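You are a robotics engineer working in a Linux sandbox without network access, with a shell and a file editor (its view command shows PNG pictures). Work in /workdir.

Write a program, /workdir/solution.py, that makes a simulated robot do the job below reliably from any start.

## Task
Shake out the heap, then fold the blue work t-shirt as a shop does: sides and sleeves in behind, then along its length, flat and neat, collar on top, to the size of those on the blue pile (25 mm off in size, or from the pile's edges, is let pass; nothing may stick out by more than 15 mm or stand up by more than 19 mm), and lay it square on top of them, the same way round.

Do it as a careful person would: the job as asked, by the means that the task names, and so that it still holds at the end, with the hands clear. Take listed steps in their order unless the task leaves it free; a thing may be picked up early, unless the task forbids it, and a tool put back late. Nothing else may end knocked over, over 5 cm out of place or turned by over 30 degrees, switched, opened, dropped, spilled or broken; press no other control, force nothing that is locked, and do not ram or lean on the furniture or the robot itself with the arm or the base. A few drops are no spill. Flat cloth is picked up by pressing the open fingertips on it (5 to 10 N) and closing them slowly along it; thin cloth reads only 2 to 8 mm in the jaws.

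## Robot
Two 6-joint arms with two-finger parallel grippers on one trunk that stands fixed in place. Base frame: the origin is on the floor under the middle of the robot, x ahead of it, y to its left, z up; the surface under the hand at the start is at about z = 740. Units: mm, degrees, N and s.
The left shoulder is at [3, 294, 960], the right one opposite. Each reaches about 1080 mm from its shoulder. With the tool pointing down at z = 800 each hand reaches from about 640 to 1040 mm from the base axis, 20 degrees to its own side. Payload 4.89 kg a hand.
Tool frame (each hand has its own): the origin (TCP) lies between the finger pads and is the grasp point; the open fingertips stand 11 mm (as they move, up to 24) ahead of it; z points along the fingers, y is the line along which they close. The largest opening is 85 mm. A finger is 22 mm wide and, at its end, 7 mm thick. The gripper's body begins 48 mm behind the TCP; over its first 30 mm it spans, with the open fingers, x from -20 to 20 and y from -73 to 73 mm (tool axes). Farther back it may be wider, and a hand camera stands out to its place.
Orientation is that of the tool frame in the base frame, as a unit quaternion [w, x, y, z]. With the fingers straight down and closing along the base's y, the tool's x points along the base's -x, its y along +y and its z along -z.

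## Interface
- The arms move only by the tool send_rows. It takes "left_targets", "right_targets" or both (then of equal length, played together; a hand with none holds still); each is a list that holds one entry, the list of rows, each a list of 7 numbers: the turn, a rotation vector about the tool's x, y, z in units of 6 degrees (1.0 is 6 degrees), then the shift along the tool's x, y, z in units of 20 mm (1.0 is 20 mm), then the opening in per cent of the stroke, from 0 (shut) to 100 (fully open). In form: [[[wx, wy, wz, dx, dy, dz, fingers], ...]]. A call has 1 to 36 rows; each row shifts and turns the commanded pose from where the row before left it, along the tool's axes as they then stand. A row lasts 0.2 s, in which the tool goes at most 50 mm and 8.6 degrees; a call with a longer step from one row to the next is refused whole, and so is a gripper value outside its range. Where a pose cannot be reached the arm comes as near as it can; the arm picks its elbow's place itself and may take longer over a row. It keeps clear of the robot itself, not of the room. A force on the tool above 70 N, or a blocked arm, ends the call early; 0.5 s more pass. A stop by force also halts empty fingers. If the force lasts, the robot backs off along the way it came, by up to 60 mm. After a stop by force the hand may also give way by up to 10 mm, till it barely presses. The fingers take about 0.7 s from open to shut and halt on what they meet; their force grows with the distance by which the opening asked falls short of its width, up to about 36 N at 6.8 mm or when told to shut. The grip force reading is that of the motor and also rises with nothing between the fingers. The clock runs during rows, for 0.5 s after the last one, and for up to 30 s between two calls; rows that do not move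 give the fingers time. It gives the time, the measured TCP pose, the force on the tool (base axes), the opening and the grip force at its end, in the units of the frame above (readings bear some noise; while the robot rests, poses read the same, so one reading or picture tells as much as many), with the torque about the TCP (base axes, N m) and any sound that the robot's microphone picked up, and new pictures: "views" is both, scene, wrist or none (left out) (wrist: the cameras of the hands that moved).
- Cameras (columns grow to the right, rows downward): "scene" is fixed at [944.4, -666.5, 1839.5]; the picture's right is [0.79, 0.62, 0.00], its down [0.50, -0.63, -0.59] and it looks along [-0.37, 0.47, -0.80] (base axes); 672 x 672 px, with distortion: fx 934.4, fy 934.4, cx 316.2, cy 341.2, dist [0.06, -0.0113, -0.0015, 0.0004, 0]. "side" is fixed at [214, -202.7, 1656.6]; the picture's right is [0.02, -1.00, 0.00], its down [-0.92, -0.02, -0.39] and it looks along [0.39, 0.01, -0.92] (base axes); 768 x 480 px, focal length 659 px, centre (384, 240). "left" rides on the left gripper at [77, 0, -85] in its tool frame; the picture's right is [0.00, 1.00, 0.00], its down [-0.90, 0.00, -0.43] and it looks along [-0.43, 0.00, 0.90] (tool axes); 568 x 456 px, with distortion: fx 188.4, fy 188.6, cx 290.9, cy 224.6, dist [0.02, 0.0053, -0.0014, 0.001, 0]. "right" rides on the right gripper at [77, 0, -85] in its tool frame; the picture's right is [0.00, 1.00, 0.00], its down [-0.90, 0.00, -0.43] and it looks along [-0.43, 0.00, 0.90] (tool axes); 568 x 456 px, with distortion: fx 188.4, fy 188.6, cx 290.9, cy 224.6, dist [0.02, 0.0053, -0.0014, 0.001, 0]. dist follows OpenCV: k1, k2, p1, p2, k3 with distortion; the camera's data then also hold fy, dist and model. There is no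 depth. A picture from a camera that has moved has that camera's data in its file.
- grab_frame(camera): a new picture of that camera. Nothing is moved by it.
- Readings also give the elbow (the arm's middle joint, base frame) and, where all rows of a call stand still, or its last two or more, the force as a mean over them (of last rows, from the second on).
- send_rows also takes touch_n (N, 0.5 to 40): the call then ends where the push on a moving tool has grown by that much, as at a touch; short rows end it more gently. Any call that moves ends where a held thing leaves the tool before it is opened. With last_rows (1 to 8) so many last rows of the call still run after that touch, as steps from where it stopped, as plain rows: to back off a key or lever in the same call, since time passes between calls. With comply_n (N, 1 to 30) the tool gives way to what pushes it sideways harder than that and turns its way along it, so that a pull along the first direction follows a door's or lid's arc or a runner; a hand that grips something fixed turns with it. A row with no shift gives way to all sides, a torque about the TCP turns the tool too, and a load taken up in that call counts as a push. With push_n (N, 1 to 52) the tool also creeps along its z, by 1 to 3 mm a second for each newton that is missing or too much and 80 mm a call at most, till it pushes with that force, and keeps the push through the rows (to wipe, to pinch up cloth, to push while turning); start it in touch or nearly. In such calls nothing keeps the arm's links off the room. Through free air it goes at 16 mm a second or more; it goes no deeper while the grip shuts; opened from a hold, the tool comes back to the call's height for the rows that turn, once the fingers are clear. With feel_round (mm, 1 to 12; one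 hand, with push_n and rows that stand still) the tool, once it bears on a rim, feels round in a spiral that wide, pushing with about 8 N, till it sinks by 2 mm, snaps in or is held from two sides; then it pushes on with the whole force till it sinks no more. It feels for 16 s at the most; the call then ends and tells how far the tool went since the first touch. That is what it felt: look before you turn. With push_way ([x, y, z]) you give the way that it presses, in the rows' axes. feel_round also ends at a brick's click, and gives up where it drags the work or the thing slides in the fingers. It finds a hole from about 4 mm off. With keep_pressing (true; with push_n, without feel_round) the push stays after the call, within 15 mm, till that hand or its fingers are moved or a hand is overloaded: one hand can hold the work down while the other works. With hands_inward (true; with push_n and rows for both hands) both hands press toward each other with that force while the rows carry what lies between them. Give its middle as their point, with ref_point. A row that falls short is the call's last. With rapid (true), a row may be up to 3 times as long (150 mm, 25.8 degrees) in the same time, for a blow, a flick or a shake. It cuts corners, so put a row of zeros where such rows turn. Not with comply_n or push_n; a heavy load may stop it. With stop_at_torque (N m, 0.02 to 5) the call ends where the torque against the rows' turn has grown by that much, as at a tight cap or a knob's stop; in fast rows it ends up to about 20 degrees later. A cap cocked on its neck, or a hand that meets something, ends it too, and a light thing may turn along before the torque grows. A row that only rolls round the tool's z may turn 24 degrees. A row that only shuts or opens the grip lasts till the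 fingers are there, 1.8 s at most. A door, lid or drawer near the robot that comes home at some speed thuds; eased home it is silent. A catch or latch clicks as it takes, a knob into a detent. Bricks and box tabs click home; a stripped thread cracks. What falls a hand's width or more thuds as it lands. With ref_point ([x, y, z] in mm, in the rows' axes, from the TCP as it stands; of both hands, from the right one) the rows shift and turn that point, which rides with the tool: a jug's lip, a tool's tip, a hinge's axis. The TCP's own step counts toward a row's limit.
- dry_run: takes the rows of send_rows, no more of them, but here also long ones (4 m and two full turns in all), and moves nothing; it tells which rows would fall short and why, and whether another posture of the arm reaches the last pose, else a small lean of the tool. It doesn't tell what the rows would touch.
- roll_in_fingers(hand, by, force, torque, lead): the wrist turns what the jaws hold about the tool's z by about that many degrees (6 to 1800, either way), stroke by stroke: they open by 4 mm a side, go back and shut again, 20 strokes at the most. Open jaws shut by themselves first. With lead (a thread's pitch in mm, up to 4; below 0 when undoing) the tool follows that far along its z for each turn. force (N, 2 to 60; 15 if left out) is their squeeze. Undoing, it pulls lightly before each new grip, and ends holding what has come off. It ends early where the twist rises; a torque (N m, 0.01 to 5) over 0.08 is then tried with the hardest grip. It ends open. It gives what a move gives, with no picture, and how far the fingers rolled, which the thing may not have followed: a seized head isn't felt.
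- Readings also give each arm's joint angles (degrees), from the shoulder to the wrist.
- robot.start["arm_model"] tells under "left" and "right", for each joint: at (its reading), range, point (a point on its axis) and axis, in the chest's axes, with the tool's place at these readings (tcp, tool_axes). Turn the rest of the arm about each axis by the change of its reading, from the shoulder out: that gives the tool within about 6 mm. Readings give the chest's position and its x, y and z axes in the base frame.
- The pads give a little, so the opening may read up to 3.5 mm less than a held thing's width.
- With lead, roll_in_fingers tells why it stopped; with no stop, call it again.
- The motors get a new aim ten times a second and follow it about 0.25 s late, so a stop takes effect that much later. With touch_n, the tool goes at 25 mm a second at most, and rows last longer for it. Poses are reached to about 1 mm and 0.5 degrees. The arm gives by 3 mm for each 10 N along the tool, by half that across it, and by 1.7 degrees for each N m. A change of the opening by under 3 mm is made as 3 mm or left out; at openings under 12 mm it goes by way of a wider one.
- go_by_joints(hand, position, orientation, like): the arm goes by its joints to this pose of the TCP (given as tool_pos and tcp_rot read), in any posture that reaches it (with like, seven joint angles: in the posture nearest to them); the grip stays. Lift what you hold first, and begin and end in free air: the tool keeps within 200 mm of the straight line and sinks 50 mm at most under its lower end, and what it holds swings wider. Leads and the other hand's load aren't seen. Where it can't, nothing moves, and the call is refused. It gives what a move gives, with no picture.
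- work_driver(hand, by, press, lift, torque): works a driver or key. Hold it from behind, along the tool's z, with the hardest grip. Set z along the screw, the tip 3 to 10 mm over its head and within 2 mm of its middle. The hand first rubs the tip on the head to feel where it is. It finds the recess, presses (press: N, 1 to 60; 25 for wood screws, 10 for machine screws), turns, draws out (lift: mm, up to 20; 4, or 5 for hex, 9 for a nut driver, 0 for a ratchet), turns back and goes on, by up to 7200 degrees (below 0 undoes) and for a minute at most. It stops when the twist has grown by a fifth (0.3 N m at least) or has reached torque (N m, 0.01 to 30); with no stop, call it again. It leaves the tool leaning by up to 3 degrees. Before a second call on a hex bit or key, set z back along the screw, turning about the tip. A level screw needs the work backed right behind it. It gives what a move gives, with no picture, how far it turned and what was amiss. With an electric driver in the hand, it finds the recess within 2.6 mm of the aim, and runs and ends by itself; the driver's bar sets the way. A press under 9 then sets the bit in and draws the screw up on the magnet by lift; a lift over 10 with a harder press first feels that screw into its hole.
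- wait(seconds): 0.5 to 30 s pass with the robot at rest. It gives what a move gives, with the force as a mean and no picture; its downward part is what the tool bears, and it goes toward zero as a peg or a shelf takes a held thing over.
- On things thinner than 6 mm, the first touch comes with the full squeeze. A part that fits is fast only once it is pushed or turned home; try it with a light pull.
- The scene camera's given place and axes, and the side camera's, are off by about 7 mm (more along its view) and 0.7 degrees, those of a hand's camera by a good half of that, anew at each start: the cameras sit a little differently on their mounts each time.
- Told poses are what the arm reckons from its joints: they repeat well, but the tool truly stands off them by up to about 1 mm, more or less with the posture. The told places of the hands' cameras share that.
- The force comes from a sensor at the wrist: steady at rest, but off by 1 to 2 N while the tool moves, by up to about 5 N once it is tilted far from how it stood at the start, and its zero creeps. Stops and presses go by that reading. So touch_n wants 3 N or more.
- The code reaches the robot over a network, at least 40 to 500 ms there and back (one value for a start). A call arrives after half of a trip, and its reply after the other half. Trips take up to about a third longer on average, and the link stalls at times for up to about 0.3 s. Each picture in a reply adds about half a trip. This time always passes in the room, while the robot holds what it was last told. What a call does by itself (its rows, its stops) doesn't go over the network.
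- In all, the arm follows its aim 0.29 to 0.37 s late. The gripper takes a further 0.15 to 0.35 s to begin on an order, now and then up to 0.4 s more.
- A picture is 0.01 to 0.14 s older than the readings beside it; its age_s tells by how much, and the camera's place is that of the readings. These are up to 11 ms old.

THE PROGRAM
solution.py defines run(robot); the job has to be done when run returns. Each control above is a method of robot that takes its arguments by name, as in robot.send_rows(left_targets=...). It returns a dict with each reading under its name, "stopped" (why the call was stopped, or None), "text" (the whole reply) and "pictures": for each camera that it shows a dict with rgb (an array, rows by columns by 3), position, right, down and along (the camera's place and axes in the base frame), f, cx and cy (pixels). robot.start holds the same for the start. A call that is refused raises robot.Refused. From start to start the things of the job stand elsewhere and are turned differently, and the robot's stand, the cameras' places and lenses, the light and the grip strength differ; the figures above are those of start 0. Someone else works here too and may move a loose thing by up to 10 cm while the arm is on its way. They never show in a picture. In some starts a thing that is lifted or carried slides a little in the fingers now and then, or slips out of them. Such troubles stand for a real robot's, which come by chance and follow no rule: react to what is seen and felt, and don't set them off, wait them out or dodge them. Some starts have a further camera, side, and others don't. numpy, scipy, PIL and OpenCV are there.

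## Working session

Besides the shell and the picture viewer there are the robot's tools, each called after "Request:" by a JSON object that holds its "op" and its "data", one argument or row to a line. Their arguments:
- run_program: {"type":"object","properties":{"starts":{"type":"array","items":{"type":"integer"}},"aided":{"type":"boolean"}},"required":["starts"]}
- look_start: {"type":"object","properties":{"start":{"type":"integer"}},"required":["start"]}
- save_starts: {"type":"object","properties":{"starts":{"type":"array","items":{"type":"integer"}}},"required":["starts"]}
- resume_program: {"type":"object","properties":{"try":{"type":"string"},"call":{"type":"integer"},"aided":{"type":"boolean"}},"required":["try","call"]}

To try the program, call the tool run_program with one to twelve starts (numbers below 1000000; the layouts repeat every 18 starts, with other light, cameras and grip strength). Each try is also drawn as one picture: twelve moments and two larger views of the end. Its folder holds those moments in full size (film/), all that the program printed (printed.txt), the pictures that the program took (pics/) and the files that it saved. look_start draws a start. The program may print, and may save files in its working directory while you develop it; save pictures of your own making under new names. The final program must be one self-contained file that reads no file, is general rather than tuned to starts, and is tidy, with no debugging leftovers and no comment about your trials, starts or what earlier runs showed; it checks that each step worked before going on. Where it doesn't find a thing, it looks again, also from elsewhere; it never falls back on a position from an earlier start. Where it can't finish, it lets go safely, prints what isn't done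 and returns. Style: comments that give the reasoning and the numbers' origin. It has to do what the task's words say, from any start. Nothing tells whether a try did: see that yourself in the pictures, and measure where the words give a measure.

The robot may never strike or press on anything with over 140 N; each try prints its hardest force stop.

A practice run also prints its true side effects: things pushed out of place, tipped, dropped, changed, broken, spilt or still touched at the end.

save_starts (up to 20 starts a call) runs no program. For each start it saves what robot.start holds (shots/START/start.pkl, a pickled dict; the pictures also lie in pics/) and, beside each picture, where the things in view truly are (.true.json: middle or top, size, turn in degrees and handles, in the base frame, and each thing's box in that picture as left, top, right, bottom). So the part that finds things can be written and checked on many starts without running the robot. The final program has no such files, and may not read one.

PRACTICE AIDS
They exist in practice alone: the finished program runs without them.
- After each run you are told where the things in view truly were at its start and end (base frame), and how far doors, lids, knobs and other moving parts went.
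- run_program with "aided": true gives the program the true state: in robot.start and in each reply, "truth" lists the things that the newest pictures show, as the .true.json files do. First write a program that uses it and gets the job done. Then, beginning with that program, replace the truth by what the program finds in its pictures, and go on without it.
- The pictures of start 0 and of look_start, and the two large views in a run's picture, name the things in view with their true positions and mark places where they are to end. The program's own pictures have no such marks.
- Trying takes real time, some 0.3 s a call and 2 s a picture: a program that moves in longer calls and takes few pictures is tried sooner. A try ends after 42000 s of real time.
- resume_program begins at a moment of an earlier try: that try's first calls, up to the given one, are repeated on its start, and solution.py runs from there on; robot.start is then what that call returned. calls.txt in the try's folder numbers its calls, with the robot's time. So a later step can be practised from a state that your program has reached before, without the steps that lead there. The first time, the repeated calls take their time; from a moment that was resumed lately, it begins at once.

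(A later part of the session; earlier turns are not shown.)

```bash
cd /workdir && cat src/d_job.py | sed -n 1,420p
```

```text
# ---------------------------------------------------------------- handling cloth

PINCH = 44.0        # opening for a pinch: it gathers a pleat that holds, and takes little of the shirt's width
DEEP_PINCH = 64.0   # lower plies slide less than the top one; from this opening all four rise into the jaws
PRESS = 8.0         # N, within the 5 to 10 that flat cloth calls for
EMPTY = 1.0         # cloth reads 2 mm or more in the jaws, empty jaws about 0
LENS, LENS_DOWN = V([77.0, 0.0, -85.0 - HOLD]), V([-0.90, 0.0, -0.43])      # a hand camera in its tool's axes
INSET = 20.0        # a pinch this far from an edge is safely on the cloth, and the rim is too short to flop over


class Handler:
    """Looks at the table, pinches cloth and carries it."""

    def __init__(self, robot):
        self.arms = Arms(robot)
        self.pile, self.table, self.cloth, self.holding = None, None, None, set()
        self.span, self.twist = 0.0, {}
        self.covered = False         # whether the shirt may lie on the pile

    def spot(self, x, y):
        """A place on the table, from its near left corner."""
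        return self.arms.corner + V([x, y])

    def go(self, *legs, **options):
        stopped = self.arms.move(*legs, **options)["stopped"]
        for hand in sorted(self.holding):
            if self.arms.width(hand) < EMPTY:
                raise Trouble(f"the cloth slipped out of the {hand} hand")
        if stopped and "touch_n" not in options:
            raise Trouble(stopped)

    def views(self, hands=HANDS, height=3.0):
        return [View(self.arms.last["pictures"][hand], own_outline(self.arms, hand), height) for hand in hands]

    def lookout(self, hand, x, y):
        """From here a camera sees the table from 245 mm nearer to 420 mm farther, clear of its own fingers.

        Where the arm does not reach so far, the hand stays back and leans more.
        """
        ways = [dict(p=at(self.spot(x - 11 * more, y), 526), axes=posture(0, 10 + more, 0), open=50) for more in (0, 5, 10)]
        return next((way for way in ways if self.arms.cost(hand, way["p"], way["axes"][None])[0] < 2), ways[-1])

    def find_room(self):
        """The start pictures show the table's left edge; a look from higher up then shows all of it."""
        self.arms.corner = V([160.0, find_table(self.views(height=0))[1]])
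        self.go(dict(left=self.lookout("left", 240, -300), right=self.lookout("right", 240, -800)), look=True)
        self.arms.corner = find_table(self.views(height=0))
        self.table = polygon(self.spot(0, 0) + V([[-30, 0], [DEPTH, 0], [DEPTH, -WIDTH], [-30, -WIDTH]]))

    def overview(self, shift=0):
        """Both cameras look at the whole table: checks the pile's place and gives the cloth that lies beside it."""
        lookouts = dict(left=self.lookout("left", 219 + shift, -250), right=self.lookout("right", 219 + shift, -830))
        self.go(lookouts, look=True)
        top = Cloth(self.views(["right"], PILE_RIM), self.table)
        # The loose shirt may blur the pile's outline, so only bare table in its place shows that it was moved.
        # From here its edges are seen to about 12 mm.
        bare = (polygon(self.pile.corners(-12)) & top.seen & ~top.all).sum() * CELL ** 2 if self.pile else np.inf
        pile = bare > 2000 and not self.covered and find_pile(top, self.pile)
        if pile:
            self.pile = self.measure(pile) or self.pile or pile
            self.go(lookouts, look=True)
        if self.pile is None:
            raise Trouble("the blue pile is not to be seen")
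        return self.loose_cloth(HANDS, needed=not self.covered)

    def look_down(self, pile, height):
        """Two looks from straight above; with half a turn between them, the camera's errors cancel in the mean."""
        axes = posture(heading(pile.axis) + V([90, -90]))
        # Near the wall the hand stands more over the middle, and higher, so that its fingers hide no more.
        places = [at(pile.centre, 500 + 2.2 * shift) - axes @ (LENS - (shift, 0, 0)) for shift in (0, 20, 40)]
        for p, turned in zip(next((p for p in places if self.arms.cost("right", p, axes).max() < 2), places[-1]), axes):
            self.go(dict(right=dict(p=p, axes=turned, open=85)), look=True)
            yield Cloth(self.views(["right"], height), self.table)

    def measure(self, pile):
        """The pile's rectangle to about 2 mm, or None unless both looks from above agree on it."""
        a, b = [find_pile(cloth, pile) for cloth in self.look_down(pile, PILE_RIM)]
        if not (a and b) or abs(a.corners() - b.corners()).max() > 40:
            return None
        return Rect((a.centre + b.centre) / 2, a.axis + b.axis, (a.length + b.length) / 2, (a.width + b.width) / 2)

    def loose_cloth(self, hands, needed=True):
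        self.cloth = Cloth(self.views(hands), self.table, self.pile)
        # Even the heap covers twice as much.
        if self.cloth.area > 15000:
            return self.cloth
        if needed:
            raise Trouble("too little of the shirt is to be seen")
        return None

    def grip_axes(self, grips, turns):
        """Tool axes for pinches {hand: (point, roll)}: fingertips level, and as upright as reach allows."""
        turn, lean = V([(turn, lean) for turn in turns for lean in range(-36, 43, 6)]).T
        ways = {}
        for hand, (point, wanted) in grips.items():
            roll = wanted + turn
            axes = posture(roll, lean, roll)
            fingers = np.minimum(*[self.pile.beyond(point + s * 30 * axes[:, :2, 1]) for s in (-1, 1)])
            ways[hand] = at(point, 3), axes, (1.5 * (lean / 12) ** 2 + (wrap(roll) / 90) ** 2 + (wrap(turn, 180) / 45) ** 2
                                              + (np.maximum(25 - fingers, 0) / 8) ** 2)
        return {hand: ways[hand][1][i] for hand, i in self.arms.easiest(ways).items()}

    @staticmethod
    def over(points, axes, height, opening=PINCH):
        """A leg that puts the open fingertips so high over points; of a leaning pad, 22 mm wide, the lower corner."""
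        return {hand: dict(p=at(point, height + 9 * np.hypot(*axes[hand][:2, 2]))
                           + (HOLD - finger_reach(opening)) * axes[hand][:, 2], axes=axes[hand], open=opening)
                for hand, point in points.items()}

    def hover(self, grips, sights, turns=(0,)):
        """Brings the hands near their pinches, with the given places in sight; gives their rolls and what each sees."""
        axes = self.grip_axes(grips, turns)
        leg = self.over({hand: grip[0] for hand, grip in grips.items()}, axes, 85)
        shifts = V([(x, y, z) for x in (-40, 0, 40) for y in (-40, 0, 40) for z in (0, 35, 80)])
        ways = {}
        for hand in grips:
            places = leg[hand]["p"] + shifts
            lens = places + axes[hand] @ LENS
            # The fingers begin just below the picture's middle, so the places are to lie 25 mm above it.
            below = ((V([at(sight, 0) for sight in sights[hand]]) - lens[:, None]) @ axes[hand] @ LENS_DOWN).max(1)
            ways[hand] = (places, np.tile(axes[hand], (len(shifts), 1, 1)),
                          (np.maximum(below + 25, 0) / 8) ** 2 + (shifts ** 2).sum(1) / 70 ** 2)
        self.go({hand: dict(leg[hand], p=ways[hand][0][i]) for hand, i in self.arms.easiest(ways).items()}, look=True)
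        return ({hand: roll_of(axes[hand]) for hand in grips},
                {hand: Cloth(self.views([hand]), self.table, self.pile, self.cloth) for hand in grips})

    def pinch(self, points, rolls, height=4.0, opening=PINCH, turns=(0,)):
        """Presses the open fingertips on the cloth and closes them slowly along it."""
        axes = self.grip_axes({hand: (point, rolls[hand]) for hand, point in points.items()}, turns)
        legs = [self.over(points, axes, h, opening) for h in (60, height + 10, height)]
        self.go(*legs)
        for hand in points:
            if np.linalg.norm((self.arms.pos(hand) - legs[-1][hand]["p"])[:2]) > 15:
                raise Trouble(f"the {hand} hand does not reach its place")
        # The tool goes no deeper once the grip shuts, so the push is built up first.
        # Rows that only close would each wait for the fingers; 1 mm to and fro keeps the closing even.
        count = 2 * round(opening / 22)
        steps = [(1.0, 0)] * 4 + [(1 - i / count, (-1) ** i) for i in range(1, count + 1)] + [(0, 0)]
        self.arms.send(points, [[0, 0, 0, shift / 20, 0, 0, part * opening / 0.85] for part, shift in steps], push_n=PRESS)
        # The fingers rub on the table and shut fully only when the push is taken off: the arm has given by 3 mm.
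        self.arms.send(points, [[0, 0, 0, 0, 0, -1.5 / 20, 0]] * 2 + [[0] * 7])
        self.holding |= set(points)
        for hand in points:
            if self.arms.width(hand) < EMPTY:
                raise Trouble(f"the {hand} hand caught no cloth")
        _, angle, self.span = self.grip_line()
        self.twist = {hand: wrap(roll_of(self.arms.axes(hand)) - angle) for hand in HANDS}

    def pinch_tips(self, tips):
        """Pinches ends of the cloth {hand: (end, way out)}, after a second look from close by."""
        rolls, close = self.hover({hand: (end - INSET * out, heading(out) + 90) for hand, (end, out) in tips.items()},
                                  {hand: [end, end - INSET * out] for hand, (end, out) in tips.items()},
                                  turns=[half + turn for half in (0, 180) for turn in (0, -22, 22, -45, 45)])
        points = {}
        for hand, (end, out) in tips.items():
            seen, way = close[hand].tip_near(end, out)
            if np.linalg.norm(seen - end) > 45:
                raise Trouble("the cloth is no longer where it was seen")
            points[hand] = seen - INSET * unit(out + way)
        self.pinch(points, rolls)

    def grip_line(self):
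        """The middle between the hands, the heading from the right one to the left one, and their distance."""
        left, right = self.arms.pos("left"), self.arms.pos("right")
        return (left + right)[:2] / 2, heading(left - right), float(np.linalg.norm(left - right))

    def line(self, middle, height, angle=90.0, **leg):
        """A leg with both hands on a level line, each keeping its roll to the cloth and its fingers off the pile."""
        for hand, side in zip(HANDS, (1, -1)):
            point = middle + side * self.span / 2 * towards(angle)
            floor = PILE_TOP + 6 if self.pile.beyond(point) < 15 else 0
            leg[hand] = dict(p=at(point, max(height, floor)), roll=wrap(self.twist[hand] + angle))
        return leg

    def stretch(self, most):
        """Draws the hands apart till the cloth between them pulls with 3 N."""
        _, angle, span = self.grip_line()
        step = np.append(towards(angle), 0) * max(most - span, 4) / 2
        self.go({hand: dict(p=self.arms.pos(hand) + side * step, axes=self.arms.axes(hand))
                 for hand, side in zip(HANDS, (1, -1))}, touch_n=3)
        self.span = self.grip_line()[2]

    def release(self, hands, *legs, opening=26, way=(0, 0), then=None, look=False):
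        """After some last legs: opens a little, draws the fingers out of the cloth, also along a level way, and rises."""
        self.holding -= set(hands)
        back = {hand: (legs[-1][hand]["p"] if legs else self.arms.pos(hand)) + np.append(way, 0) for hand in hands}
        stiff = legs[-1].get("stiff", 0) if legs else 0
        # Opened wide at once, the inner finger would push a ridge into the cloth. Leaning fingers leave along their length.
        self.go(*legs, dict(rows=2 * bool(legs), stiff=stiff),
                dict({hand: dict(open=opening) for hand in hands}, rows=4, stiff=stiff),
                dict({hand: dict(p=back[hand] + 38 * UP, axes="keep") for hand in hands}, step=20, stiff=stiff + 38),
                {hand: dict(p=back[hand] + 110 * UP, open=45) for hand in hands}, then or dict(rows=0), look=look)

    def shake(self, leg):
        """Goes to a leg's places and flicks the hands up and down about them, twice."""
        def stroke(way):
            return dict({hand: dict(leg[hand], p=leg[hand]["p"] + way * V([35, 0, 40])) for hand in leg}, step=130)
        # Rapid rows cut corners unless a row of rest lies between them.
        self.go(leg, *[part for way in (1, -1, 1, -1) for part in (stroke(way), dict(rows=1))], leg, rapid=True)

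    def put_down(self, hands):
        """Shakes what these hands hold and draws it onto the free part of the table, to trail away from the robot."""
        lanes = dict(left=-200, right=-480 if len(hands) == 2 else -340)
        aside = dict(left=self.lookout("left", 240, -120), right=self.lookout("right", 219, -900))

        def above(x, more, height):
            return {hand: dict(p=at(self.spot(x, lanes[hand] - more), height), roll=0) for hand in hands}
        self.holding = set()
        self.go({hand: dict(p=self.arms.pos(hand) + 60 * UP) for hand in hands}, dict(aside, **above(330, 200, 600)))
        self.shake(above(330, 200, 600))
        self.go(above(480, 140, 500), above(90, 80, 60))
        self.release(hands)

    def let_go(self):
        """After trouble: opens the hands, and first lays down what still hangs from them; True if there was any."""
        low = [hand for hand in HANDS if self.arms.pos(hand)[2] < TOP + 120]
        held = [hand for hand in HANDS if hand not in low and self.arms.shut(hand) and self.arms.width(hand) >= EMPTY]
        self.holding = set()
        if low:
            self.release(low)
        if held:
            self.put_down(held)
        return bool(held)


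# ---------------------------------------------------------------- the job

ROUNDS = 22         # the job takes five looks; the others are for steps that have to be repeated
FOLD_AT = 100.0     # the last fold runs this far beyond the print's middle, which gives the pile's length
STIFF = 16.0        # the strip's eight plies stand this far out of the jaws before they bend
NUDGE = 41.0        # the pile is shifted only if it is out of reach, and by less than the 50 mm that the task allows
LANDING = 200.0     # hanging this far beyond the pile's middle, the shoulders come to lie on its far edge
HANGING = PRINT + FOLD_AT - 5     # from this high the collar hangs down to the pile's top


class Job(Handler):

    def __init__(self, robot):
        super().__init__(robot)
        self.best_end, self.tried = None, []     # the heading of a good end to begin with; ends that did not serve
        self.nudged = 0.0

    def first_grip(self, cloth):
        """The hand and the end to lift the shirt by: one that has not failed before, and if possible for the left hand."""
        score = lobe_score(cloth) if self.best_end is None else cloth.points @ towards(self.best_end)
        self.best_end = None
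        for hand in HANDS:
            passed = list(self.tried)
            for _ in range(8):
                end, out = cloth.tip(score - sum(1000 * (np.linalg.norm(cloth.points - p, axis=1) < 70) for p in passed))
                passed.append(end)
                if self.arms.effort(hand, at(end, 6)) < 15:
                    self.tried.append(end)
                    return {hand: (end, out)}
        raise Trouble("no end of the shirt is within reach")

    def spread(self, cloth):
        """Finds the two sleeves, shakes the shirt out by them and lays it down with the hem away from the robot.

        Hanging from a sleeve, the lowest part is the other sleeve or the far corner of the hem. Held by that as
        well and laid down, either the hem lies open or the other sleeve sticks out ahead, near the right hand.
        """
        self.pinch_tips(self.first_grip(cloth))
        if "right" in self.holding:
            return self.put_down(["right"])
        # The shirt is lifted till it hangs free, then lowered toward the near left, so that its lowest end lands first.
        anchor = self.spot(150, -60)
        self.go(dict(left=dict(p=at(self.arms.pos("left"), 130)), right=self.lookout("right", 219, -900)),
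                dict(left=dict(p=at(self.spot(400, -540), 766), roll=0)), dict(left={}, rows=2),
                dict(left=dict(p=at(self.spot(360, -480), 666))),
                dict(left=dict(p=at(anchor, 306)), right=self.lookout("right", 300, -600)), look=True)
        self.tried, self.covered = [], False
        cloth = self.loose_cloth(["right"])
        end = cloth.tip(cloth.points @ unit(self.spot(400, -540) - anchor))
        for _ in range(3):
            self.pinch_tips(dict(right=end))
            self.shake_and_lay()
            cloth = self.loose_cloth(["right"])
            end = cloth.tip(cloth.points @ towards(-20))
            # The sleeves' ends are 700 mm apart. With less, or with the far part near the left hand, it has no sleeve.
            far = cloth.points[cloth.points[:, 0] > cloth.points[:, 0].max() - 60].mean(0)
            if find_hem(cloth) or self.span < 600 or self.arms.pos("left")[1] - far[1] < 0.48 * self.span:
                break
        # If the hem is not open, a sleeve to begin with anew sticks out ahead.
        self.best_end = None if find_hem(cloth) else 10
        self.release(["left"])

    def shake_and_lay(self):
        middle, high = self.spot(310, -500), 616
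        # The pinches are at least as far apart along the cloth as they are now.
        self.span, self.twist = self.grip_line()[2] - 20, dict(left=-90, right=-90)
        self.go(dict(right=dict(p=at(self.arms.pos("right"), 80))), self.line(middle, high))
        # No two ends of the shirt are more than 770 mm apart. Some slack keeps the shake from tearing it out of the jaws.
        self.stretch(770)
        self.span -= 30
        self.shake(self.line(middle, high))
        self.span += 24
        # The hem lands first, far out; the left hand keeps off the rack there and comes nearer the table's edge later.
        self.go(*[self.line(self.spot(x, -aside - self.span / 2), height)
                  for x, aside, height in ((590, 190, 556), (320, 145, 276), (85, 100, 40))])
        self.release(["right"], then=dict(right=self.lookout("right", 340, -520)), look=True)

    def flat_place(self):
        """Where the neck is to lie and the heading of the hem from it, so that both hands reach the hem."""
        def effort(place):
            body = Rect(place[0] + LENGTH / 2 * towards(place[1]), -towards(place[1]), LENGTH, HEM)
            hem = [("left", -HEM / 2), ("right", HEM / 2), ("right", STRIP / 2)]
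            total = sum(self.arms.effort(hand, at(body.point(INSET - LENGTH / 2, aside), 6)) for hand, aside in hem)
            # For the side folds the left hand has to get under the right arm.
            (near, radii, _), (far, _, _) = [arm_shape(hand, at(body.point(side * 300, STRIP / 2), 60), posture(place[1])[None])
                                             for hand, side in zip(HANDS, (1, -1))]
            usual = np.linalg.norm(place[0] - self.spot(50, -370 - 2 * place[1]))
            return total + crowding(arms_gap(near, far[0], radii))[0] + (place[1] / 8) ** 2 + (usual / 30) ** 2
        # The shirt has to hang in front of the robot's beam, which ends at x = 165.
        return min(((self.spot(x, y - 2 * angle), angle) for x in range(0, 121, 15) for y in (-370, -340)
                    for angle in range(0, -21, -5) if self.spot(x, 0)[0] > 275 or x == 120), key=effort)

    def lay_flat(self, hem):
        """Hangs the shirt from the hem's corners and lays it down collar first, which draws it smooth."""
        ahead = -across(unit(hem[0] - hem[1]))
        self.pinch_tips({hand: (end, unit(ahead + side * across(ahead))) for hand, end, side in zip(HANDS, hem, (1, -1))})
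        middle, angle, _ = self.grip_line()
        neck, way = self.flat_place()
        start = max(-90, 235 - neck[0])

        def above(along, height):
            return self.line(neck + along * towards(way), height, way + 90)
        self.go(self.line(middle - 20 * ahead, 96, angle), above(start + 100, 676), above(start, 676))
        self.stretch(HEM)
        # Let go under that pull, a corner would spring back and flip over.
        self.span -= 12
        self.go(above(10, 616), above(LENGTH - 65, 46), above(LENGTH - 25, 6))
        self.release(HANDS)

    def fold_sides(self, body):
        """Lifts the shirt by its right fold line, so that this side hangs behind, and lays it down in an S.

        The left side lands first, on the way out; the way back lays the chest over it and the right side under it.
        """
        # The fold rolls outward of the pinches.
        line, right = STRIP / 2 - 5, across(body.axis)
        ends = dict(left=(body.point(LENGTH / 2 - 20, line), body.axis), right=(body.point(-LENGTH / 2, line), -body.axis))
        rolls, close = self.hover({hand: (end - INSET * out, heading(-body.axis)) for hand, (end, out) in ends.items()},
                                  {hand: [end, end + 10 * out] for hand, (end, out) in ends.items()})
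        # From close by, the collar's points (68 mm from the middle) and the side seam show where the line runs.
        collar = V([close["left"].tip_near(place, body.axis)[0] for place in body.point(LENGTH / 2 + 10, V([-68, 68]))])
        seam = line + close["right"].edge(body.point(V([50, 80, 110]) - LENGTH / 2, line), right, 160)
        off = dict(left=body.local(collar)[:, 1].mean(), right=np.median(seam) - HEM / 2)
        points = {}
        for hand, (end, out) in ends.items():
            end = end + (off[hand] if abs(off[hand]) < 45 else 0) * right
            gap = close[hand].edge(end - 55 * out, out, 110)[0] - 55
            if not abs(gap) < 45:
                raise Trouble("the shirt's edge is not where it was seen")
            points[hand] = end + (gap - INSET) * out
        self.pinch(points, rolls, 3.0)
        middle, angle, span = self.grip_line()
        angle %= 360
        # The pinches draw some cloth in, and 12 mm more make the line taut.
        self.span = span + 12
        # The hem is to end 12 mm short of the pile, with the left hand still over the table.
        left = self.pile.corners()[:, 1].max() + 12 + INSET + self.span - self.arms.corner[1]
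        end = self.spot(70, np.clip(left, -80, -20) - self.span / 2)
        inward = -across(body.axis)
        # At the turn the chest hangs straight over the left fold; 490 mm of cloth hang from the hands in all.
        turn, low = STRIP + 10, STRIP
        hang = end + (turn + low - 490, 0)
        centre = middle + STRIP / 2 * inward

        def lifted(point, height, part, **leg):
            return self.line(point, height, angle + part * (90 - angle), **leg)

        def laid(ahead, height, **leg):
            return self.line(end + (ahead, 0), height, **leg)
        self.go(lifted(middle, 36, 0, step=20), lifted(middle + 60 * inward + 30 * body.axis, 156, 0.09, step=30),
                lifted(centre + 0.22 * (hang - centre), 306, 0.33, step=35),
                lifted(centre + 0.65 * (hang - centre), 456, 0.67, step=35), lifted(hang, 526, 1, step=25), dict(rows=4))
        self.go(self.line(hang, 485, step=20), laid(turn, low, step=30), laid(turn - 50, low - 15, step=25),
                laid(20, 30, step=30), laid(0, 6, step=15))
        self.release(HANDS, way=(-20, 0))

    def fold_length(self, strip):
        """Lifts the strip by its fold line, so that the hem's end hangs behind, and lays both halves on the pile."""
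        along = LENGTH / 2 - PRINT - FOLD_AT
        outs = dict(left=across(strip.axis), right=-across(strip.axis))
        places = strip.point(along + np.linspace(-30, 30, 7))
        reach = V([np.median(self.cloth.edge(places, out, 200)) for out in outs.values()])
        if np.isnan(reach).any():
            reach = np.full(2, strip.width / 2)
        edges = {hand: strip.point(along) + far * outs[hand] for hand, far in zip(HANDS, reach)}
        # So far in, the jaws also take the folded-in side, and the rim outside them is too short to droop.
        inset = 56 + 0.15 * (reach.sum() - 270)
        rolls, close = self.hover({hand: (edges[hand] - inset * out, heading(strip.axis) - 90) for hand, out in outs.items()},
                                  {hand: [edges[hand]] for hand in HANDS})
        for hand, out in outs.items():
            off = np.median(close[hand].edge(edges[hand] - 50 * out + np.outer([-15, 0, 15], strip.axis), out, 90)) - 50
            if not abs(off) < 25:
                raise Trouble("the strip is no longer where it was seen")
            edges[hand] = edges[hand] + off * out
        points = {hand: edges[hand] - inset * out for hand, out in outs.items()}
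        self.pinch(points, rolls, 6.0, DEEP_PINCH)
        # The chest and the back alone read 3.5 mm; with the folded-in side they read 5 to 8.
        for _ in range(2):
            thin = [hand for hand in HANDS if self.arms.width(hand) < 4.8]
            if thin:
                self.holding -= set(thin)
                points.update({hand: points[hand] + 10 * outs[hand] for hand in thin})
                self.go(dict({hand: dict(open=DEEP_PINCH) for hand in thin}, rows=3))
                self.pinch({hand: points[hand] for hand in thin}, rolls, 6.0, DEEP_PINCH + 8)
        self.span += 3
        self.lay_on_pile()

    def lay_on_pile(self):
        """Lands both ends at the pile's far edge and draws the fold toward the near one, as it comes down."""
        middle, angle, _ = self.grip_line()
        angle %= 360
        square = heading(self.pile.axis) + 90
```

```bash
cd /workdir && cat src/d_job.py | sed -n 420,545p
```

```text
        def lifted(point, height, part, **leg):
            return self.line(point, height, angle + part * (square - angle), stiff=STIFF * (height > 100), **leg)

        def laid(along, height, **leg):
            return self.line(self.pile.point(along), PILE_TOP + height, square, stiff=STIFF, **leg)
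        hang = self.pile.point(LANDING - 10)
        self.go(lifted(middle, 40, 0, step=20), lifted(middle, 230, 0, step=35),
                lifted(middle + 0.15 * (hang - middle), HANGING + 50, 0.28, step=35),
                lifted(middle + 0.78 * (hang - middle), HANGING + 60, 0.8, step=35),
                laid(LANDING, HANGING, step=20), dict(rows=3, stiff=STIFF))
        self.covered = True
        # The hands sink as far as they go back, so the cloth is neither dragged nor pushed together.
        self.release(HANDS, laid(LANDING, 324, step=15), laid(LANDING - 35, 292, step=20), laid(22, 173, step=30),
                     laid(-103, 58, step=30), laid(-145, 27, step=15), opening=16, way=-20 * self.pile.axis)

    def reach_lacking(self):
        """How much margin the left arm lacks to hold the shirt over the pile's far end."""
        place = at(self.pile.point(LANDING, 80), PILE_TOP + HANGING)
        return 2 - arm_shape("left", place, posture(-90, *LEANS.T))[2].max()

    def nudge_pile(self):
        """Draws the pile's far left corner a little toward the robot, which turns its far end to the left hand."""
        before, axes = self.pile, posture(heading(self.pile.axis))
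        # The finger meets the sloping shoulder 12 mm in; each further mm gains 3 of margin and shifts the pile by 0.8.
        depth = 12 + min(self.reach_lacking() / 3 + 3, 25, (NUDGE + 4 - self.nudged) / 0.8)
        start, end = [before.point(before.length / 2 + ahead, aside) for ahead, aside in ((50, 112), (-depth, 147))]
        back = end + 25 * before.axis
        self.go(dict(left=self.lookout("left", 219, -150)),
                *[dict(right=dict(p=at(point, height), axes=axes, open=0), step=step) for point, height, step
                  in ((start, 110, 46), (start, 5, 20), (end, 5, 8), (back, 5, 20), (back, 110, 30))])
        after = self.measure(before)
        self.nudged += max(np.linalg.norm(after.centre - before.centre), 5) if after else 0.8 * (depth - 12)
        self.pile = after or before

    def peak(self):
        """How high the shirt stands over the pile. Leant by 66 degrees, a hand has its camera level with the top."""
        park = dict(left=self.lookout("left", 219, -200), right=self.lookout("right", 219, -900))
        ways = [(hand, [dict(p=at(self.pile.centre - 290 * towards(way), height), axes=posture(way, 66, way), open=85)
                        for height in (200, 108)]) for hand in HANDS for way in range(-110, -69, 5)]

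        def cost(hand, pose):
            return self.arms.pair_costs({h: (way["p"], way["axes"][None], 0) for h, way in {**park, hand: pose}.items()})
        hand, (above, level) = min(ways, key=lambda way: sum(cost(way[0], pose) for pose in way[1]))
        self.go({OTHER[hand]: park[OTHER[hand]]}, {hand: above}, {hand: level}, look=True)
        camera = self.arms.last["pictures"][hand]
        self.go({hand: above}, park)
        return peak_height(camera, self.pile)

    def flaws(self):
        """What is wrong with the shirt on the pile, by the task's measures."""
        pile, cloths = self.pile, list(self.look_down(self.pile, PILE_TOP + 14))
        centres = [cloth.print_centre(cloth.mask) for cloth in cloths]
        # On the pile's shirts the print lies 75 mm behind the middle.
        if any(centre is None for centre in centres) or (abs(pile.local(np.mean(centres, 0)) - (-75, 0)) > 36).any():
            return ["it does not lie square on the pile"]
        extents = np.mean([np.percentile(pile.local(cloth.points), (0, 100), axis=0) for cloth in cloths], 0)
        # The collar puts the middle of the pile's whole outline 7 mm farther out.
        if (abs(extents - (7, 0)) - OUTLINE / 2).max() > 25:
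            return ["it hangs over the pile's edge"]
        if abs(np.ptp(extents, axis=0) - OUTLINE).max() > 25:
            return ["it is not of the pile's size"]
        if np.mean([side_bulge(cloth, pile) for cloth in cloths]) > 15:
            return ["a part of it sticks out"]
        # Eight to ten plies of 3 mm put its top about 28 mm over the pile.
        return [] if abs(self.peak() - 28) <= 19 else ["it does not lie flat on the pile"]

    def take_off(self, misses):
        """Takes the shirt back by a corner of its fold; a sleeve then hangs lowest and is the end to begin with."""
        point = self.pile.point(-130 + 50 * misses, 85 - 30 * misses)
        self.pinch(dict(right=point), dict(right=heading(self.pile.axis) - 90), PILE_TOP + 22, turns=(0, 45, 90))
        self.put_down(["right"])
        self.best_end = 0

    def next_step(self, cloth, afresh):
        """Does what the state of the loose shirt calls for, or begins afresh."""
        # Lying flat it covers 0.95 of its length times its width, with the shoulders still folded over under 0.8.
        flat = cloth.area > 0.85 * LENGTH * HEM
        for step, find, likely in ((self.fold_length, find_strip, True), (self.fold_sides, find_flat, flat),
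                                   (self.lay_flat, find_hem, not flat)):
            found = likely and not afresh and find(cloth)
            if found:
                return step(found)
        if flat:
            # If it lies on its face, beginning with the sleeve on the right turns it over.
            self.best_end = -125 if cloth.print_centre(cloth.mask) is None else 105
        return self.spread(cloth)

    def work(self):
        """Looks and acts in turn, so that each look checks the step before it. Gives what is left undone."""
        failures, undone = 0, ["the shirt is not folded"]
        for rounds_left in range(ROUNDS, 0, -1):
            try:
                if self.table is None:
                    self.find_room()
                if failures and self.let_go():
                    self.best_end = 180
                # If trouble lasts, the next looks are from other places.
                cloth = self.overview((0, 0, -60, 60)[failures % 4])
                if cloth is None:
                    undone = self.flaws()
                    # From a heap of its own making, folding anew may take ten rounds.
                    if not undone or rounds_left <= 10:
                        return undone
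                    print(f"Folding it anew: {'; '.join(undone)}.")
                    self.take_off(min(failures, 2))
                    undone = ["the shirt is not folded"]
                elif self.reach_lacking() > 0 and self.nudged < NUDGE and not self.covered:
                    self.nudge_pile()
                else:
                    self.next_step(cloth, failures >= 3)
                failures = 0
            except Trouble as trouble:
                print(f"Trying again: {trouble}.")
                failures += 1
        return undone


def run(robot):
    job = Job(robot)
    undone = job.work()
    try:
        job.let_go()
    except Trouble as trouble:
        undone.append(f"the hands may not be clear ({trouble})")
    print(f"Not done: {'; '.join(undone)}." if undone else "The shirt lies folded on the pile.")
```

```bash
cd /workdir && cat src/a_motion.py
```

```text
"""Shakes out a t-shirt, folds it as a shop does and lays it on the pile.

Each fold is made by lifting the shirt along the fold's line, so that what is to go behind hangs behind:
  1. shake it out by its sleeves and lay it down with the hem open,
  2. hang it from the hem and lay it flat on its back,
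  3. fold both sides and sleeves in behind,
  4. fold it along its length, onto the pile.
The hand cameras look before each step, and what they see decides the step, so a step that failed is repeated.
At the end the shirt is measured against the pile and, if need be, folded anew.
Units are mm, degrees and N. Heights count from the table's top.
"""
from collections import namedtuple

import cv2
import numpy as np
from scipy import ndimage, optimize
from scipy.spatial import distance
from scipy.spatial.transform import Rotation

V = np.array
HANDS = ("left", "right")
OTHER = {"left": "right", "right": "left"}
UP = V([0.0, 0.0, 1.0])
SHOULDER = {"left": V([60.0, 420.0, 960.0]), "right": V([60.0, -420.0, 960.0])}   # where the first two axes cross
TOP = 740.0                      # height of the table, from the robot's description
DEPTH, WIDTH = 820.0, 1142.0     # the table, measured in rectified pictures
HOLD = 24.0                      # pinched cloth leaves the shut fingertips so far ahead of the TCP; positions mean this point


class Trouble(Exception):
    """A step did not work; the caller may try again."""


def unit(v):
    v = V(v, float)
    return v / max(np.linalg.norm(v), 1e-9)


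def heading(v):
    return float(np.degrees(np.arctan2(v[1], v[0])))


def towards(deg):
    return V([np.cos(np.radians(deg)), np.sin(np.radians(deg))])


def wrap(deg, period=360.0):
    return (deg + period / 2) % period - period / 2


def at(xy, height):
    """The point so high over a place on the table."""
    return V([xy[0], xy[1], TOP + height])


# ---------------------------------------------------------------- arms and room

def posture(roll=0.0, lean=0.0, azimuth=0.0):
    """Tool axes: pointing down, rolled about the vertical, then leant toward an azimuth."""
    e = np.stack(np.broadcast_arrays(azimuth, -V(lean), V(roll) - azimuth), -1)
    return Rotation.from_euler("ZYZ", e, degrees=True).as_matrix() @ np.diag([-1.0, 1.0, -1.0])


def roll_of(axes):
    q = Rotation.from_matrix(axes @ np.diag([-1.0, 1.0, -1.0])).as_quat()
    return wrap(float(np.degrees(2 * np.arctan2(q[2], q[3]))))


def bearing(hand, p):
    return heading(p - SHOULDER[hand])


def arm_shape(hand, p, axes):
    """Balls that cover the arm (n x m x 3, radii m) and its margin to the joint limits, for n tool poses.

    Link lengths come from robot.start["arm_model"]; the elbow is up, as at the start.
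    """
    s = 1 if hand == "left" else -1
    base = SHOULDER[hand]
    x, y, z = axes[:, :, 0], axes[:, :, 1], axes[:, :, 2]
    p = p - HOLD * z
    w3 = p - 242 * z
    d = w3 - base
    r = np.hypot(d[:, 0], d[:, 1])
    a = np.arctan2(d[:, 1], d[:, 0]) + s * np.arcsin(134 / np.maximum(r, 135))
    out = np.stack([np.cos(a), np.sin(a), 0 * a], 1)
    inward = s * np.stack([np.sin(a), -np.cos(a), 0 * a], 1)
    zr, zi = (z * out).sum(1), (z * inward).sum(1)
    n = np.maximum(np.hypot(zr, z[:, 2]), 1e-6)
    link = (zr[:, None] * UP - z[:, 2:] * out) / n[:, None]
    w2 = w3 - 100 * link
    w1 = w2 - 127 * inward
    er, eu = ((w1 - base) * out).sum(1), w1[:, 2] - base[2]
    reach = np.hypot(er, eu)
    q3 = np.arccos(np.clip((reach ** 2 - 425 ** 2 - 392 ** 2) / (2 * 425 * 392), -1, 1))
    q2 = np.arctan2(er, eu) - np.arctan2(392 * np.sin(q3), 425 + 392 * np.cos(q3))
    q4 = np.degrees(q2 + q3 + np.arctan2(link[:, 2], (link * out).sum(1)))
    q5 = np.degrees(np.arctan2(n, zi))
    q6 = np.degrees(np.arctan2((np.cross(link, x) * z).sum(1), -(link * x).sum(1)))
    elbow = base + 425 * (np.sin(q2)[:, None] * out + np.cos(q2)[:, None] * UP) + 7 * inward
    parts = [(base + 138 * inward,) * 2 + (87, 1), (base + 138 * inward, elbow + 131 * inward, 72, 5),
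             (elbow, elbow, 64, 1), (elbow, w1, 46, 7),
             (w1 - 18 * inward, w2, 50, 3), (w2 - 15 * link, w3, 48, 3), (w3 - 15 * z, p - 105 * z, 46, 4),
             (p - 55 * z - 45 * y, p - 55 * z + 45 * y, 27, 3), (p + 77 * x - 90 * z,) * 2 + (26, 1),
             (p + 8 * z,) * 2 + (16, 1)]
    balls = np.stack([u + (w - u) * t for u, w, _, k in parts for t in np.linspace(0, 1, k)], 1)
    radii = V([float(rad) for _, _, rad, k in parts for _ in range(k)])
    # A degree from a limit counts as 3 mm; the wrist also stays 20 degrees off its straight (singular) pose.
    margin = np.min([2 * (815 - reach), r - 198, 3 * (163 - np.degrees(q3)), 3 * (q5 - 20), 3 * (162 - q5),
                     3 * (170 - abs(q6)), 3 * (q4 + 20), 3 * (250 - q4)], 0)
    return balls, radii, margin


# Keep-out boxes from the table's near left corner (x ahead, y left, z from the floor), triangulated with
# the hand cameras: back wall, right wall, the rack on the left, the wall shelf, its two brackets, and the
# motorbike that stands on a lift behind the left elbow.
ROOM = V([[[DEPTH, -3000, 0], [3000, 3000, 3000]], [[-3000, -3000, 0], [3000, -WIDTH, 3000]],
          [[360, 8, 0], [900, 900, 1780]], [[588, -1050, 1455], [900, -95, 2300]],
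          [[680, -241, 1320], [900, -211, 1460]], [[680, -935, 1320], [900, -905, 1460]],
          [[-1200, 70, 1100], [-420, 2500, 1900]]], float)


def room_gap(balls, radii, corner):
    q = balls - V([corner[0], corner[1], 0.0])
    gap = np.min([np.linalg.norm(np.maximum(np.maximum(lo - q, q - hi), 0), axis=2) for lo, hi in ROOM], 0)
    # All but the fingertips stay off the table; its height is known well, so 20 mm of the margin are waived.
    over = balls[:, :-1, 2] - radii[:-1] - TOP + 20
    return np.minimum((gap - radii).min(1), over.min(1))


def arms_gap(a, b, radii):
    """Least distance between each of the shapes a and the one shape b; both are known well, so 20 mm are added."""
    gaps = distance.cdist(b, a.reshape(-1, 3)) - radii[:, None]
    return (gaps.min(0).reshape(len(a), -1) - radii).min(1) + 20


def crowding(gap):
    """Cost of a clearance: none from 45 mm on, steep below 15 mm."""
    return (np.maximum(45 - gap, 0) / 15) ** 2 + 3 * np.maximum(15 - gap, 0)


LEANS = V([(0, 0)] + [(t, a) for t in range(12, 97, 12) for a in range(-180, 180, 45 if t < 20 else 20)], float)
Pose = namedtuple("Pose", "p axes opening leg")


def finger_reach(opening):
    """How far the fingertips stand ahead of the TCP: 11 mm open, 24 mm shut, on the arc of their linkage."""
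    return float(np.interp(opening, [0, 25, 40, 60, 75, 85], [24, 24, 22.8, 19, 14.5, 11]))


class Arms:
    """Moves both hands along straight legs and leans the tools so that the arms clear the room."""

    def __init__(self, robot):
        self.robot, self.last = robot, robot.start
        self.opening = {h: min(self.width(h), 85.0) for h in HANDS}
        self.corner = None

    def pos(self, hand):
        return self.last[hand + "_tool_pos"] + HOLD * self.axes(hand)[:, 2]

    def axes(self, hand):
        return Rotation.from_quat(np.roll(self.last[hand + "_tcp_rot"], -1)).as_matrix()

    def width(self, hand):
        return self.last[hand + "_gripper_width"]

    def shut(self, hand):
        """Even four plies read under 10 mm."""
        return self.width(hand) < 12

    def cost(self, hand, p, axes):
        balls, radii, margin = arm_shape(hand, p, axes)
        return crowding(room_gap(balls, radii, self.corner)) + crowding(margin)

    def effort(self, hand, p):
        """How hard a point is to reach with a lean that still allows a pinch."""
        leans = LEANS[LEANS[:, 0] <= 36]
        return float((self.cost(hand, p, posture(0, *leans.T)) + (leans[:, 0] / 15) ** 2).min())

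    def pair_costs(self, ways):
        """For poses {hand: (places, axes, costs)}, the cost of each left one with each right one."""
        ways = {**{hand: (self.pos(hand), self.axes(hand)[None], 0) for hand in HANDS}, **ways}
        own = [cost + self.cost(hand, p, axes) for hand, (p, axes, cost) in ways.items()]
        (left, radii, _), (right, _, _) = [arm_shape(hand, *way[:2]) for hand, way in ways.items()]
        return own[0][:, None] + own[1] + crowding(V([arms_gap(right, balls, radii) for balls in left]))

    def easiest(self, ways):
        """The numbers of the poses that best clear the room and each other."""
        costs = self.pair_costs(ways)
        return {hand: i for hand, i in zip(HANDS, np.unravel_index(costs.argmin(), costs.shape)) if hand in ways}

    def _knots(self, legs, piece):
        """Cuts the legs into pieces, at whose ends the lean can be chosen."""
        # Jaws that are shut stay so, even if a call that ended early was to open them.
        now = {h: dict(p=self.pos(h), roll=roll_of(self.axes(h)), axes=self.axes(h),
                       open=0.0 if self.shut(h) else self.opening[h]) for h in HANDS}
        knots = [dict(now)]
        for number, leg in enumerate(legs):
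            end = {}
            for h in HANDS:
                way = leg.get(h, {})
                axes = way.get("axes", None if "p" in way or "roll" in way else "keep")
                roll = roll_of(axes) if isinstance(axes, np.ndarray) else way.get("roll", now[h]["roll"])
                end[h] = dict(p=V(way.get("p", now[h]["p"]), float), roll=roll, axes=axes,
                              open=way.get("open", now[h]["open"]))
            # The last joint cannot pass half a turn from the way the arm points.
            rolls = {h: [bearing(h, w["p"]) + wrap(w["roll"] - bearing(h, w["p"])) for w in (now[h], end[h])]
                     for h in HANDS}
            n = 1 + int(max(max(np.linalg.norm(end[h]["p"] - now[h]["p"]) / piece, np.ptp(rolls[h]) / 60) for h in HANDS))
            for i in range(1, n + 1):
                # A row may be 50 mm long.
                knot = dict(leg=number, step=leg.get("step", 46.0), rows=leg.get("rows", 1) / n, stiff=leg.get("stiff", 0))
                for h in HANDS:
                    a, b = now[h], end[h]
                    free = i < n and not isinstance(b["axes"], str)
                    knot[h] = dict(b, p=a["p"] + (b["p"] - a["p"]) * i / n, axes=None if free else b["axes"],
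                                   roll=np.interp(i, (0, n), rolls[h]))
                knots.append(knot)
            now = end
        return knots

    @staticmethod
    def _choices(before, way, last, stiff):
        """The tool axes that a hand may have at a knot, and the cost of turning from each of the last ones to each."""
        if isinstance(way["axes"], str):
            return last, np.where(np.eye(len(last)), 0, np.inf)
        axes = posture(way["roll"], *LEANS.T) if way["axes"] is None else way["axes"][None]
        trace = last.reshape(-1, 9) @ axes.reshape(-1, 9).T
        turn = np.degrees(np.arccos(np.clip((trace - 1) / 2, -1, 1)))
        easy = 14 + np.linalg.norm(way["p"] - before["p"]) / 8
        # Stiff cloth bends over a fingertip, but it buckles if the pads turn in its plane.
        aslant = axes[:, :2, 2] @ towards(way["roll"]) if stiff else 0
        return axes, (turn / easy) ** 2 + 3.5 * (1 + axes[:, 2, 2]) + 45 * aslant ** 2

    def _lean(self, knots):
        """The cheapest chain of tool axes for both hands over the knots: clear, upright and without quick turns."""
        options, total, back = [[knots[0][h]["axes"][None] for h in HANDS]], np.zeros((1, 1)), []
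        for before, knot in zip(knots, knots[1:]):
            axes, turns = zip(*[self._choices(before[h], knot[h], last, knot["stiff"])
                                for h, last in zip(HANDS, options[-1])])
            by_right = total[:, :, None] + turns[1]
            by_left = by_right.min(1)[:, None] + turns[0][:, :, None]
            total = by_left.min(0) + self.pair_costs({h: (knot[h]["p"], a, 0) for h, a in zip(HANDS, axes)})
            options.append(axes)
            back.append((by_left.argmin(0), by_right.argmin(1)))
        picks = [np.unravel_index(total.argmin(), total.shape)]
        for from_left, from_right in back[::-1]:
            left = from_left[picks[0]]
            picks.insert(0, (left, from_right[left, picks[0][1]]))
        return {h: [axes[i][pick[i]] for axes, pick in zip(options, picks)] for i, h in enumerate(HANDS)}

    def _track(self, legs, turn, piece):
        """The pose of each row for the hands that move, and the least clearance to the room, the limits and each other."""
        knots = self._knots(legs, piece)
        moving = [h for h in HANDS if any(h in leg for leg in legs)]
        chain = self._lean(knots)
        track = {h: [] for h in HANDS}
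        for i, (a, b) in enumerate(zip(knots, knots[1:])):
            for h in HANDS:
                # A lean toward the cloth's faces must not shift the place where stiff cloth bends down.
                face = np.append(towards(b[h]["roll"] + 90), 0)
                b[h]["p"] = b[h]["p"] - b["stiff"] * (chain[h][i + 1][:, 2] @ face) * face
            spin = {h: Rotation.from_matrix(chain[h][i].T @ chain[h][i + 1]).as_rotvec() for h in HANDS}
            n = int(np.ceil(max([b["rows"]] + [np.linalg.norm(b[h]["p"] - a[h]["p"]) / b["step"] for h in HANDS]
                                + [np.degrees(np.linalg.norm(spin[h])) / turn for h in HANDS])))
            for h in HANDS:
                track[h] += [Pose(a[h]["p"] + (b[h]["p"] - a[h]["p"]) * k / n,
                                  chain[h][i] @ Rotation.from_rotvec(spin[h] * k / n).as_matrix(), b[h]["open"], b["leg"])
                             for k in range(1, n + 1)]
        shapes = {h: arm_shape(h, V([pose.p for pose in track[h]]), V([pose.axes for pose in track[h]])) for h in HANDS}
        radii = shapes["left"][1]
        gaps = dict(room=min(room_gap(shapes[h][0], radii, self.corner).min() for h in moving),
                    limits=min(shapes[h][2].min() for h in moving),
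                    arms=min(arms_gap(a[None], b, radii)[0] for a, b in zip(shapes["left"][0], shapes["right"][0])))
        return {h: track[h] for h in moving}, gaps

    def plan(self, legs, turn):
        """Where the way is tight, shorter pieces keep the arms from cutting corners."""
        plans = []
        for piece in (140, 70, 40):
            plans.append(self._track(legs, turn, piece))
            # The robot stops its arms at a gap of about 12 mm.
            if plans[-1][1]["arms"] > 22 and min(plans[-1][1].values()) > 12:
                break
        return max(plans, key=lambda plan: min(plan[1].values()))

    def move(self, *legs, look=False, retries=2, **options):
        """Plans some legs and goes along them; with look, the last call brings the hands' pictures.

        For each hand a leg may give p, roll or axes, and open (mm). It may also give step (mm a row), rows (at
        least so many) and stiff (how many mm the held cloth stands out straight before it bends).
        """
        # A row may turn 8.6 degrees, a rapid one three times as much.
        track, gaps = self.plan(legs, 16.0 if options.get("rapid") else 8.3)
        now = [arm_shape(h, self.pos(h), self.axes(h)[None]) for h in track]
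        # An arm that already stands too near may still move away.
        if gaps["room"] < min([3] + [room_gap(balls, radii, self.corner)[0] - 1 for balls, radii, _ in now]):
            raise Trouble("no way that is clear of the furniture")
        if min(gaps["limits"], gaps["arms"]) < -40:
            raise Trouble("no way that the arms can go")
        steps = next(iter(track.values()))
        for first in range(0, len(steps), 36):
            call = {h + "_targets": [self._rows(h, poses, first)] for h, poses in track.items()}
            if look and first + 36 >= len(steps):
                call["views"] = "wrist"
            self._call({**call, **options})
            if self.last["stopped"]:
                break
            # A row that falls short ends its call; what is left is then planned anew.
            off = np.max([[np.linalg.norm(self.pos(h) - pose.p) for pose in poses[first:first + 36]]
                          for h, poses in track.items()], 0)
            if off[-1] > 25:
                if not retries:
                    raise Trouble("an arm falls short of its aim")
                return self.move(*legs[steps[first + off.argmin()].leg:], look=look, retries=retries - 1, **options)
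        return self.last

    def _rows(self, hand, poses, first):
        """One call's rows, each a step in the tool's axes, in units of 6 degrees, 20 mm and per cent of 85 mm."""
        p, axes = poses[first - 1][:2] if first else (self.pos(hand), self.axes(hand))
        rows = []
        for pose in poses[first:first + 36]:
            spin = Rotation.from_matrix(axes.T @ pose.axes).as_rotvec(degrees=True)
            shift = axes.T @ (pose.p - p - HOLD * (pose.axes - axes)[:, 2])
            rows.append([float(v) for v in (*spin / 6, *shift / 20, pose.opening / 0.85)])
            p, axes, self.opening[hand] = pose[:3]
        return rows

    def send(self, hands, rows, **options):
        """The same rows, as they are, for some hands."""
        self._call({**{hand + "_targets": [rows] for hand in hands}, **options})
        self.opening.update({hand: rows[-1][6] * 0.85 for hand in hands})

    def _call(self, call):
        try:
            self.last = self.robot.send_rows(**call)
        except self.robot.Refused as refusal:
            raise Trouble(f"a move was refused ({refusal})")
```

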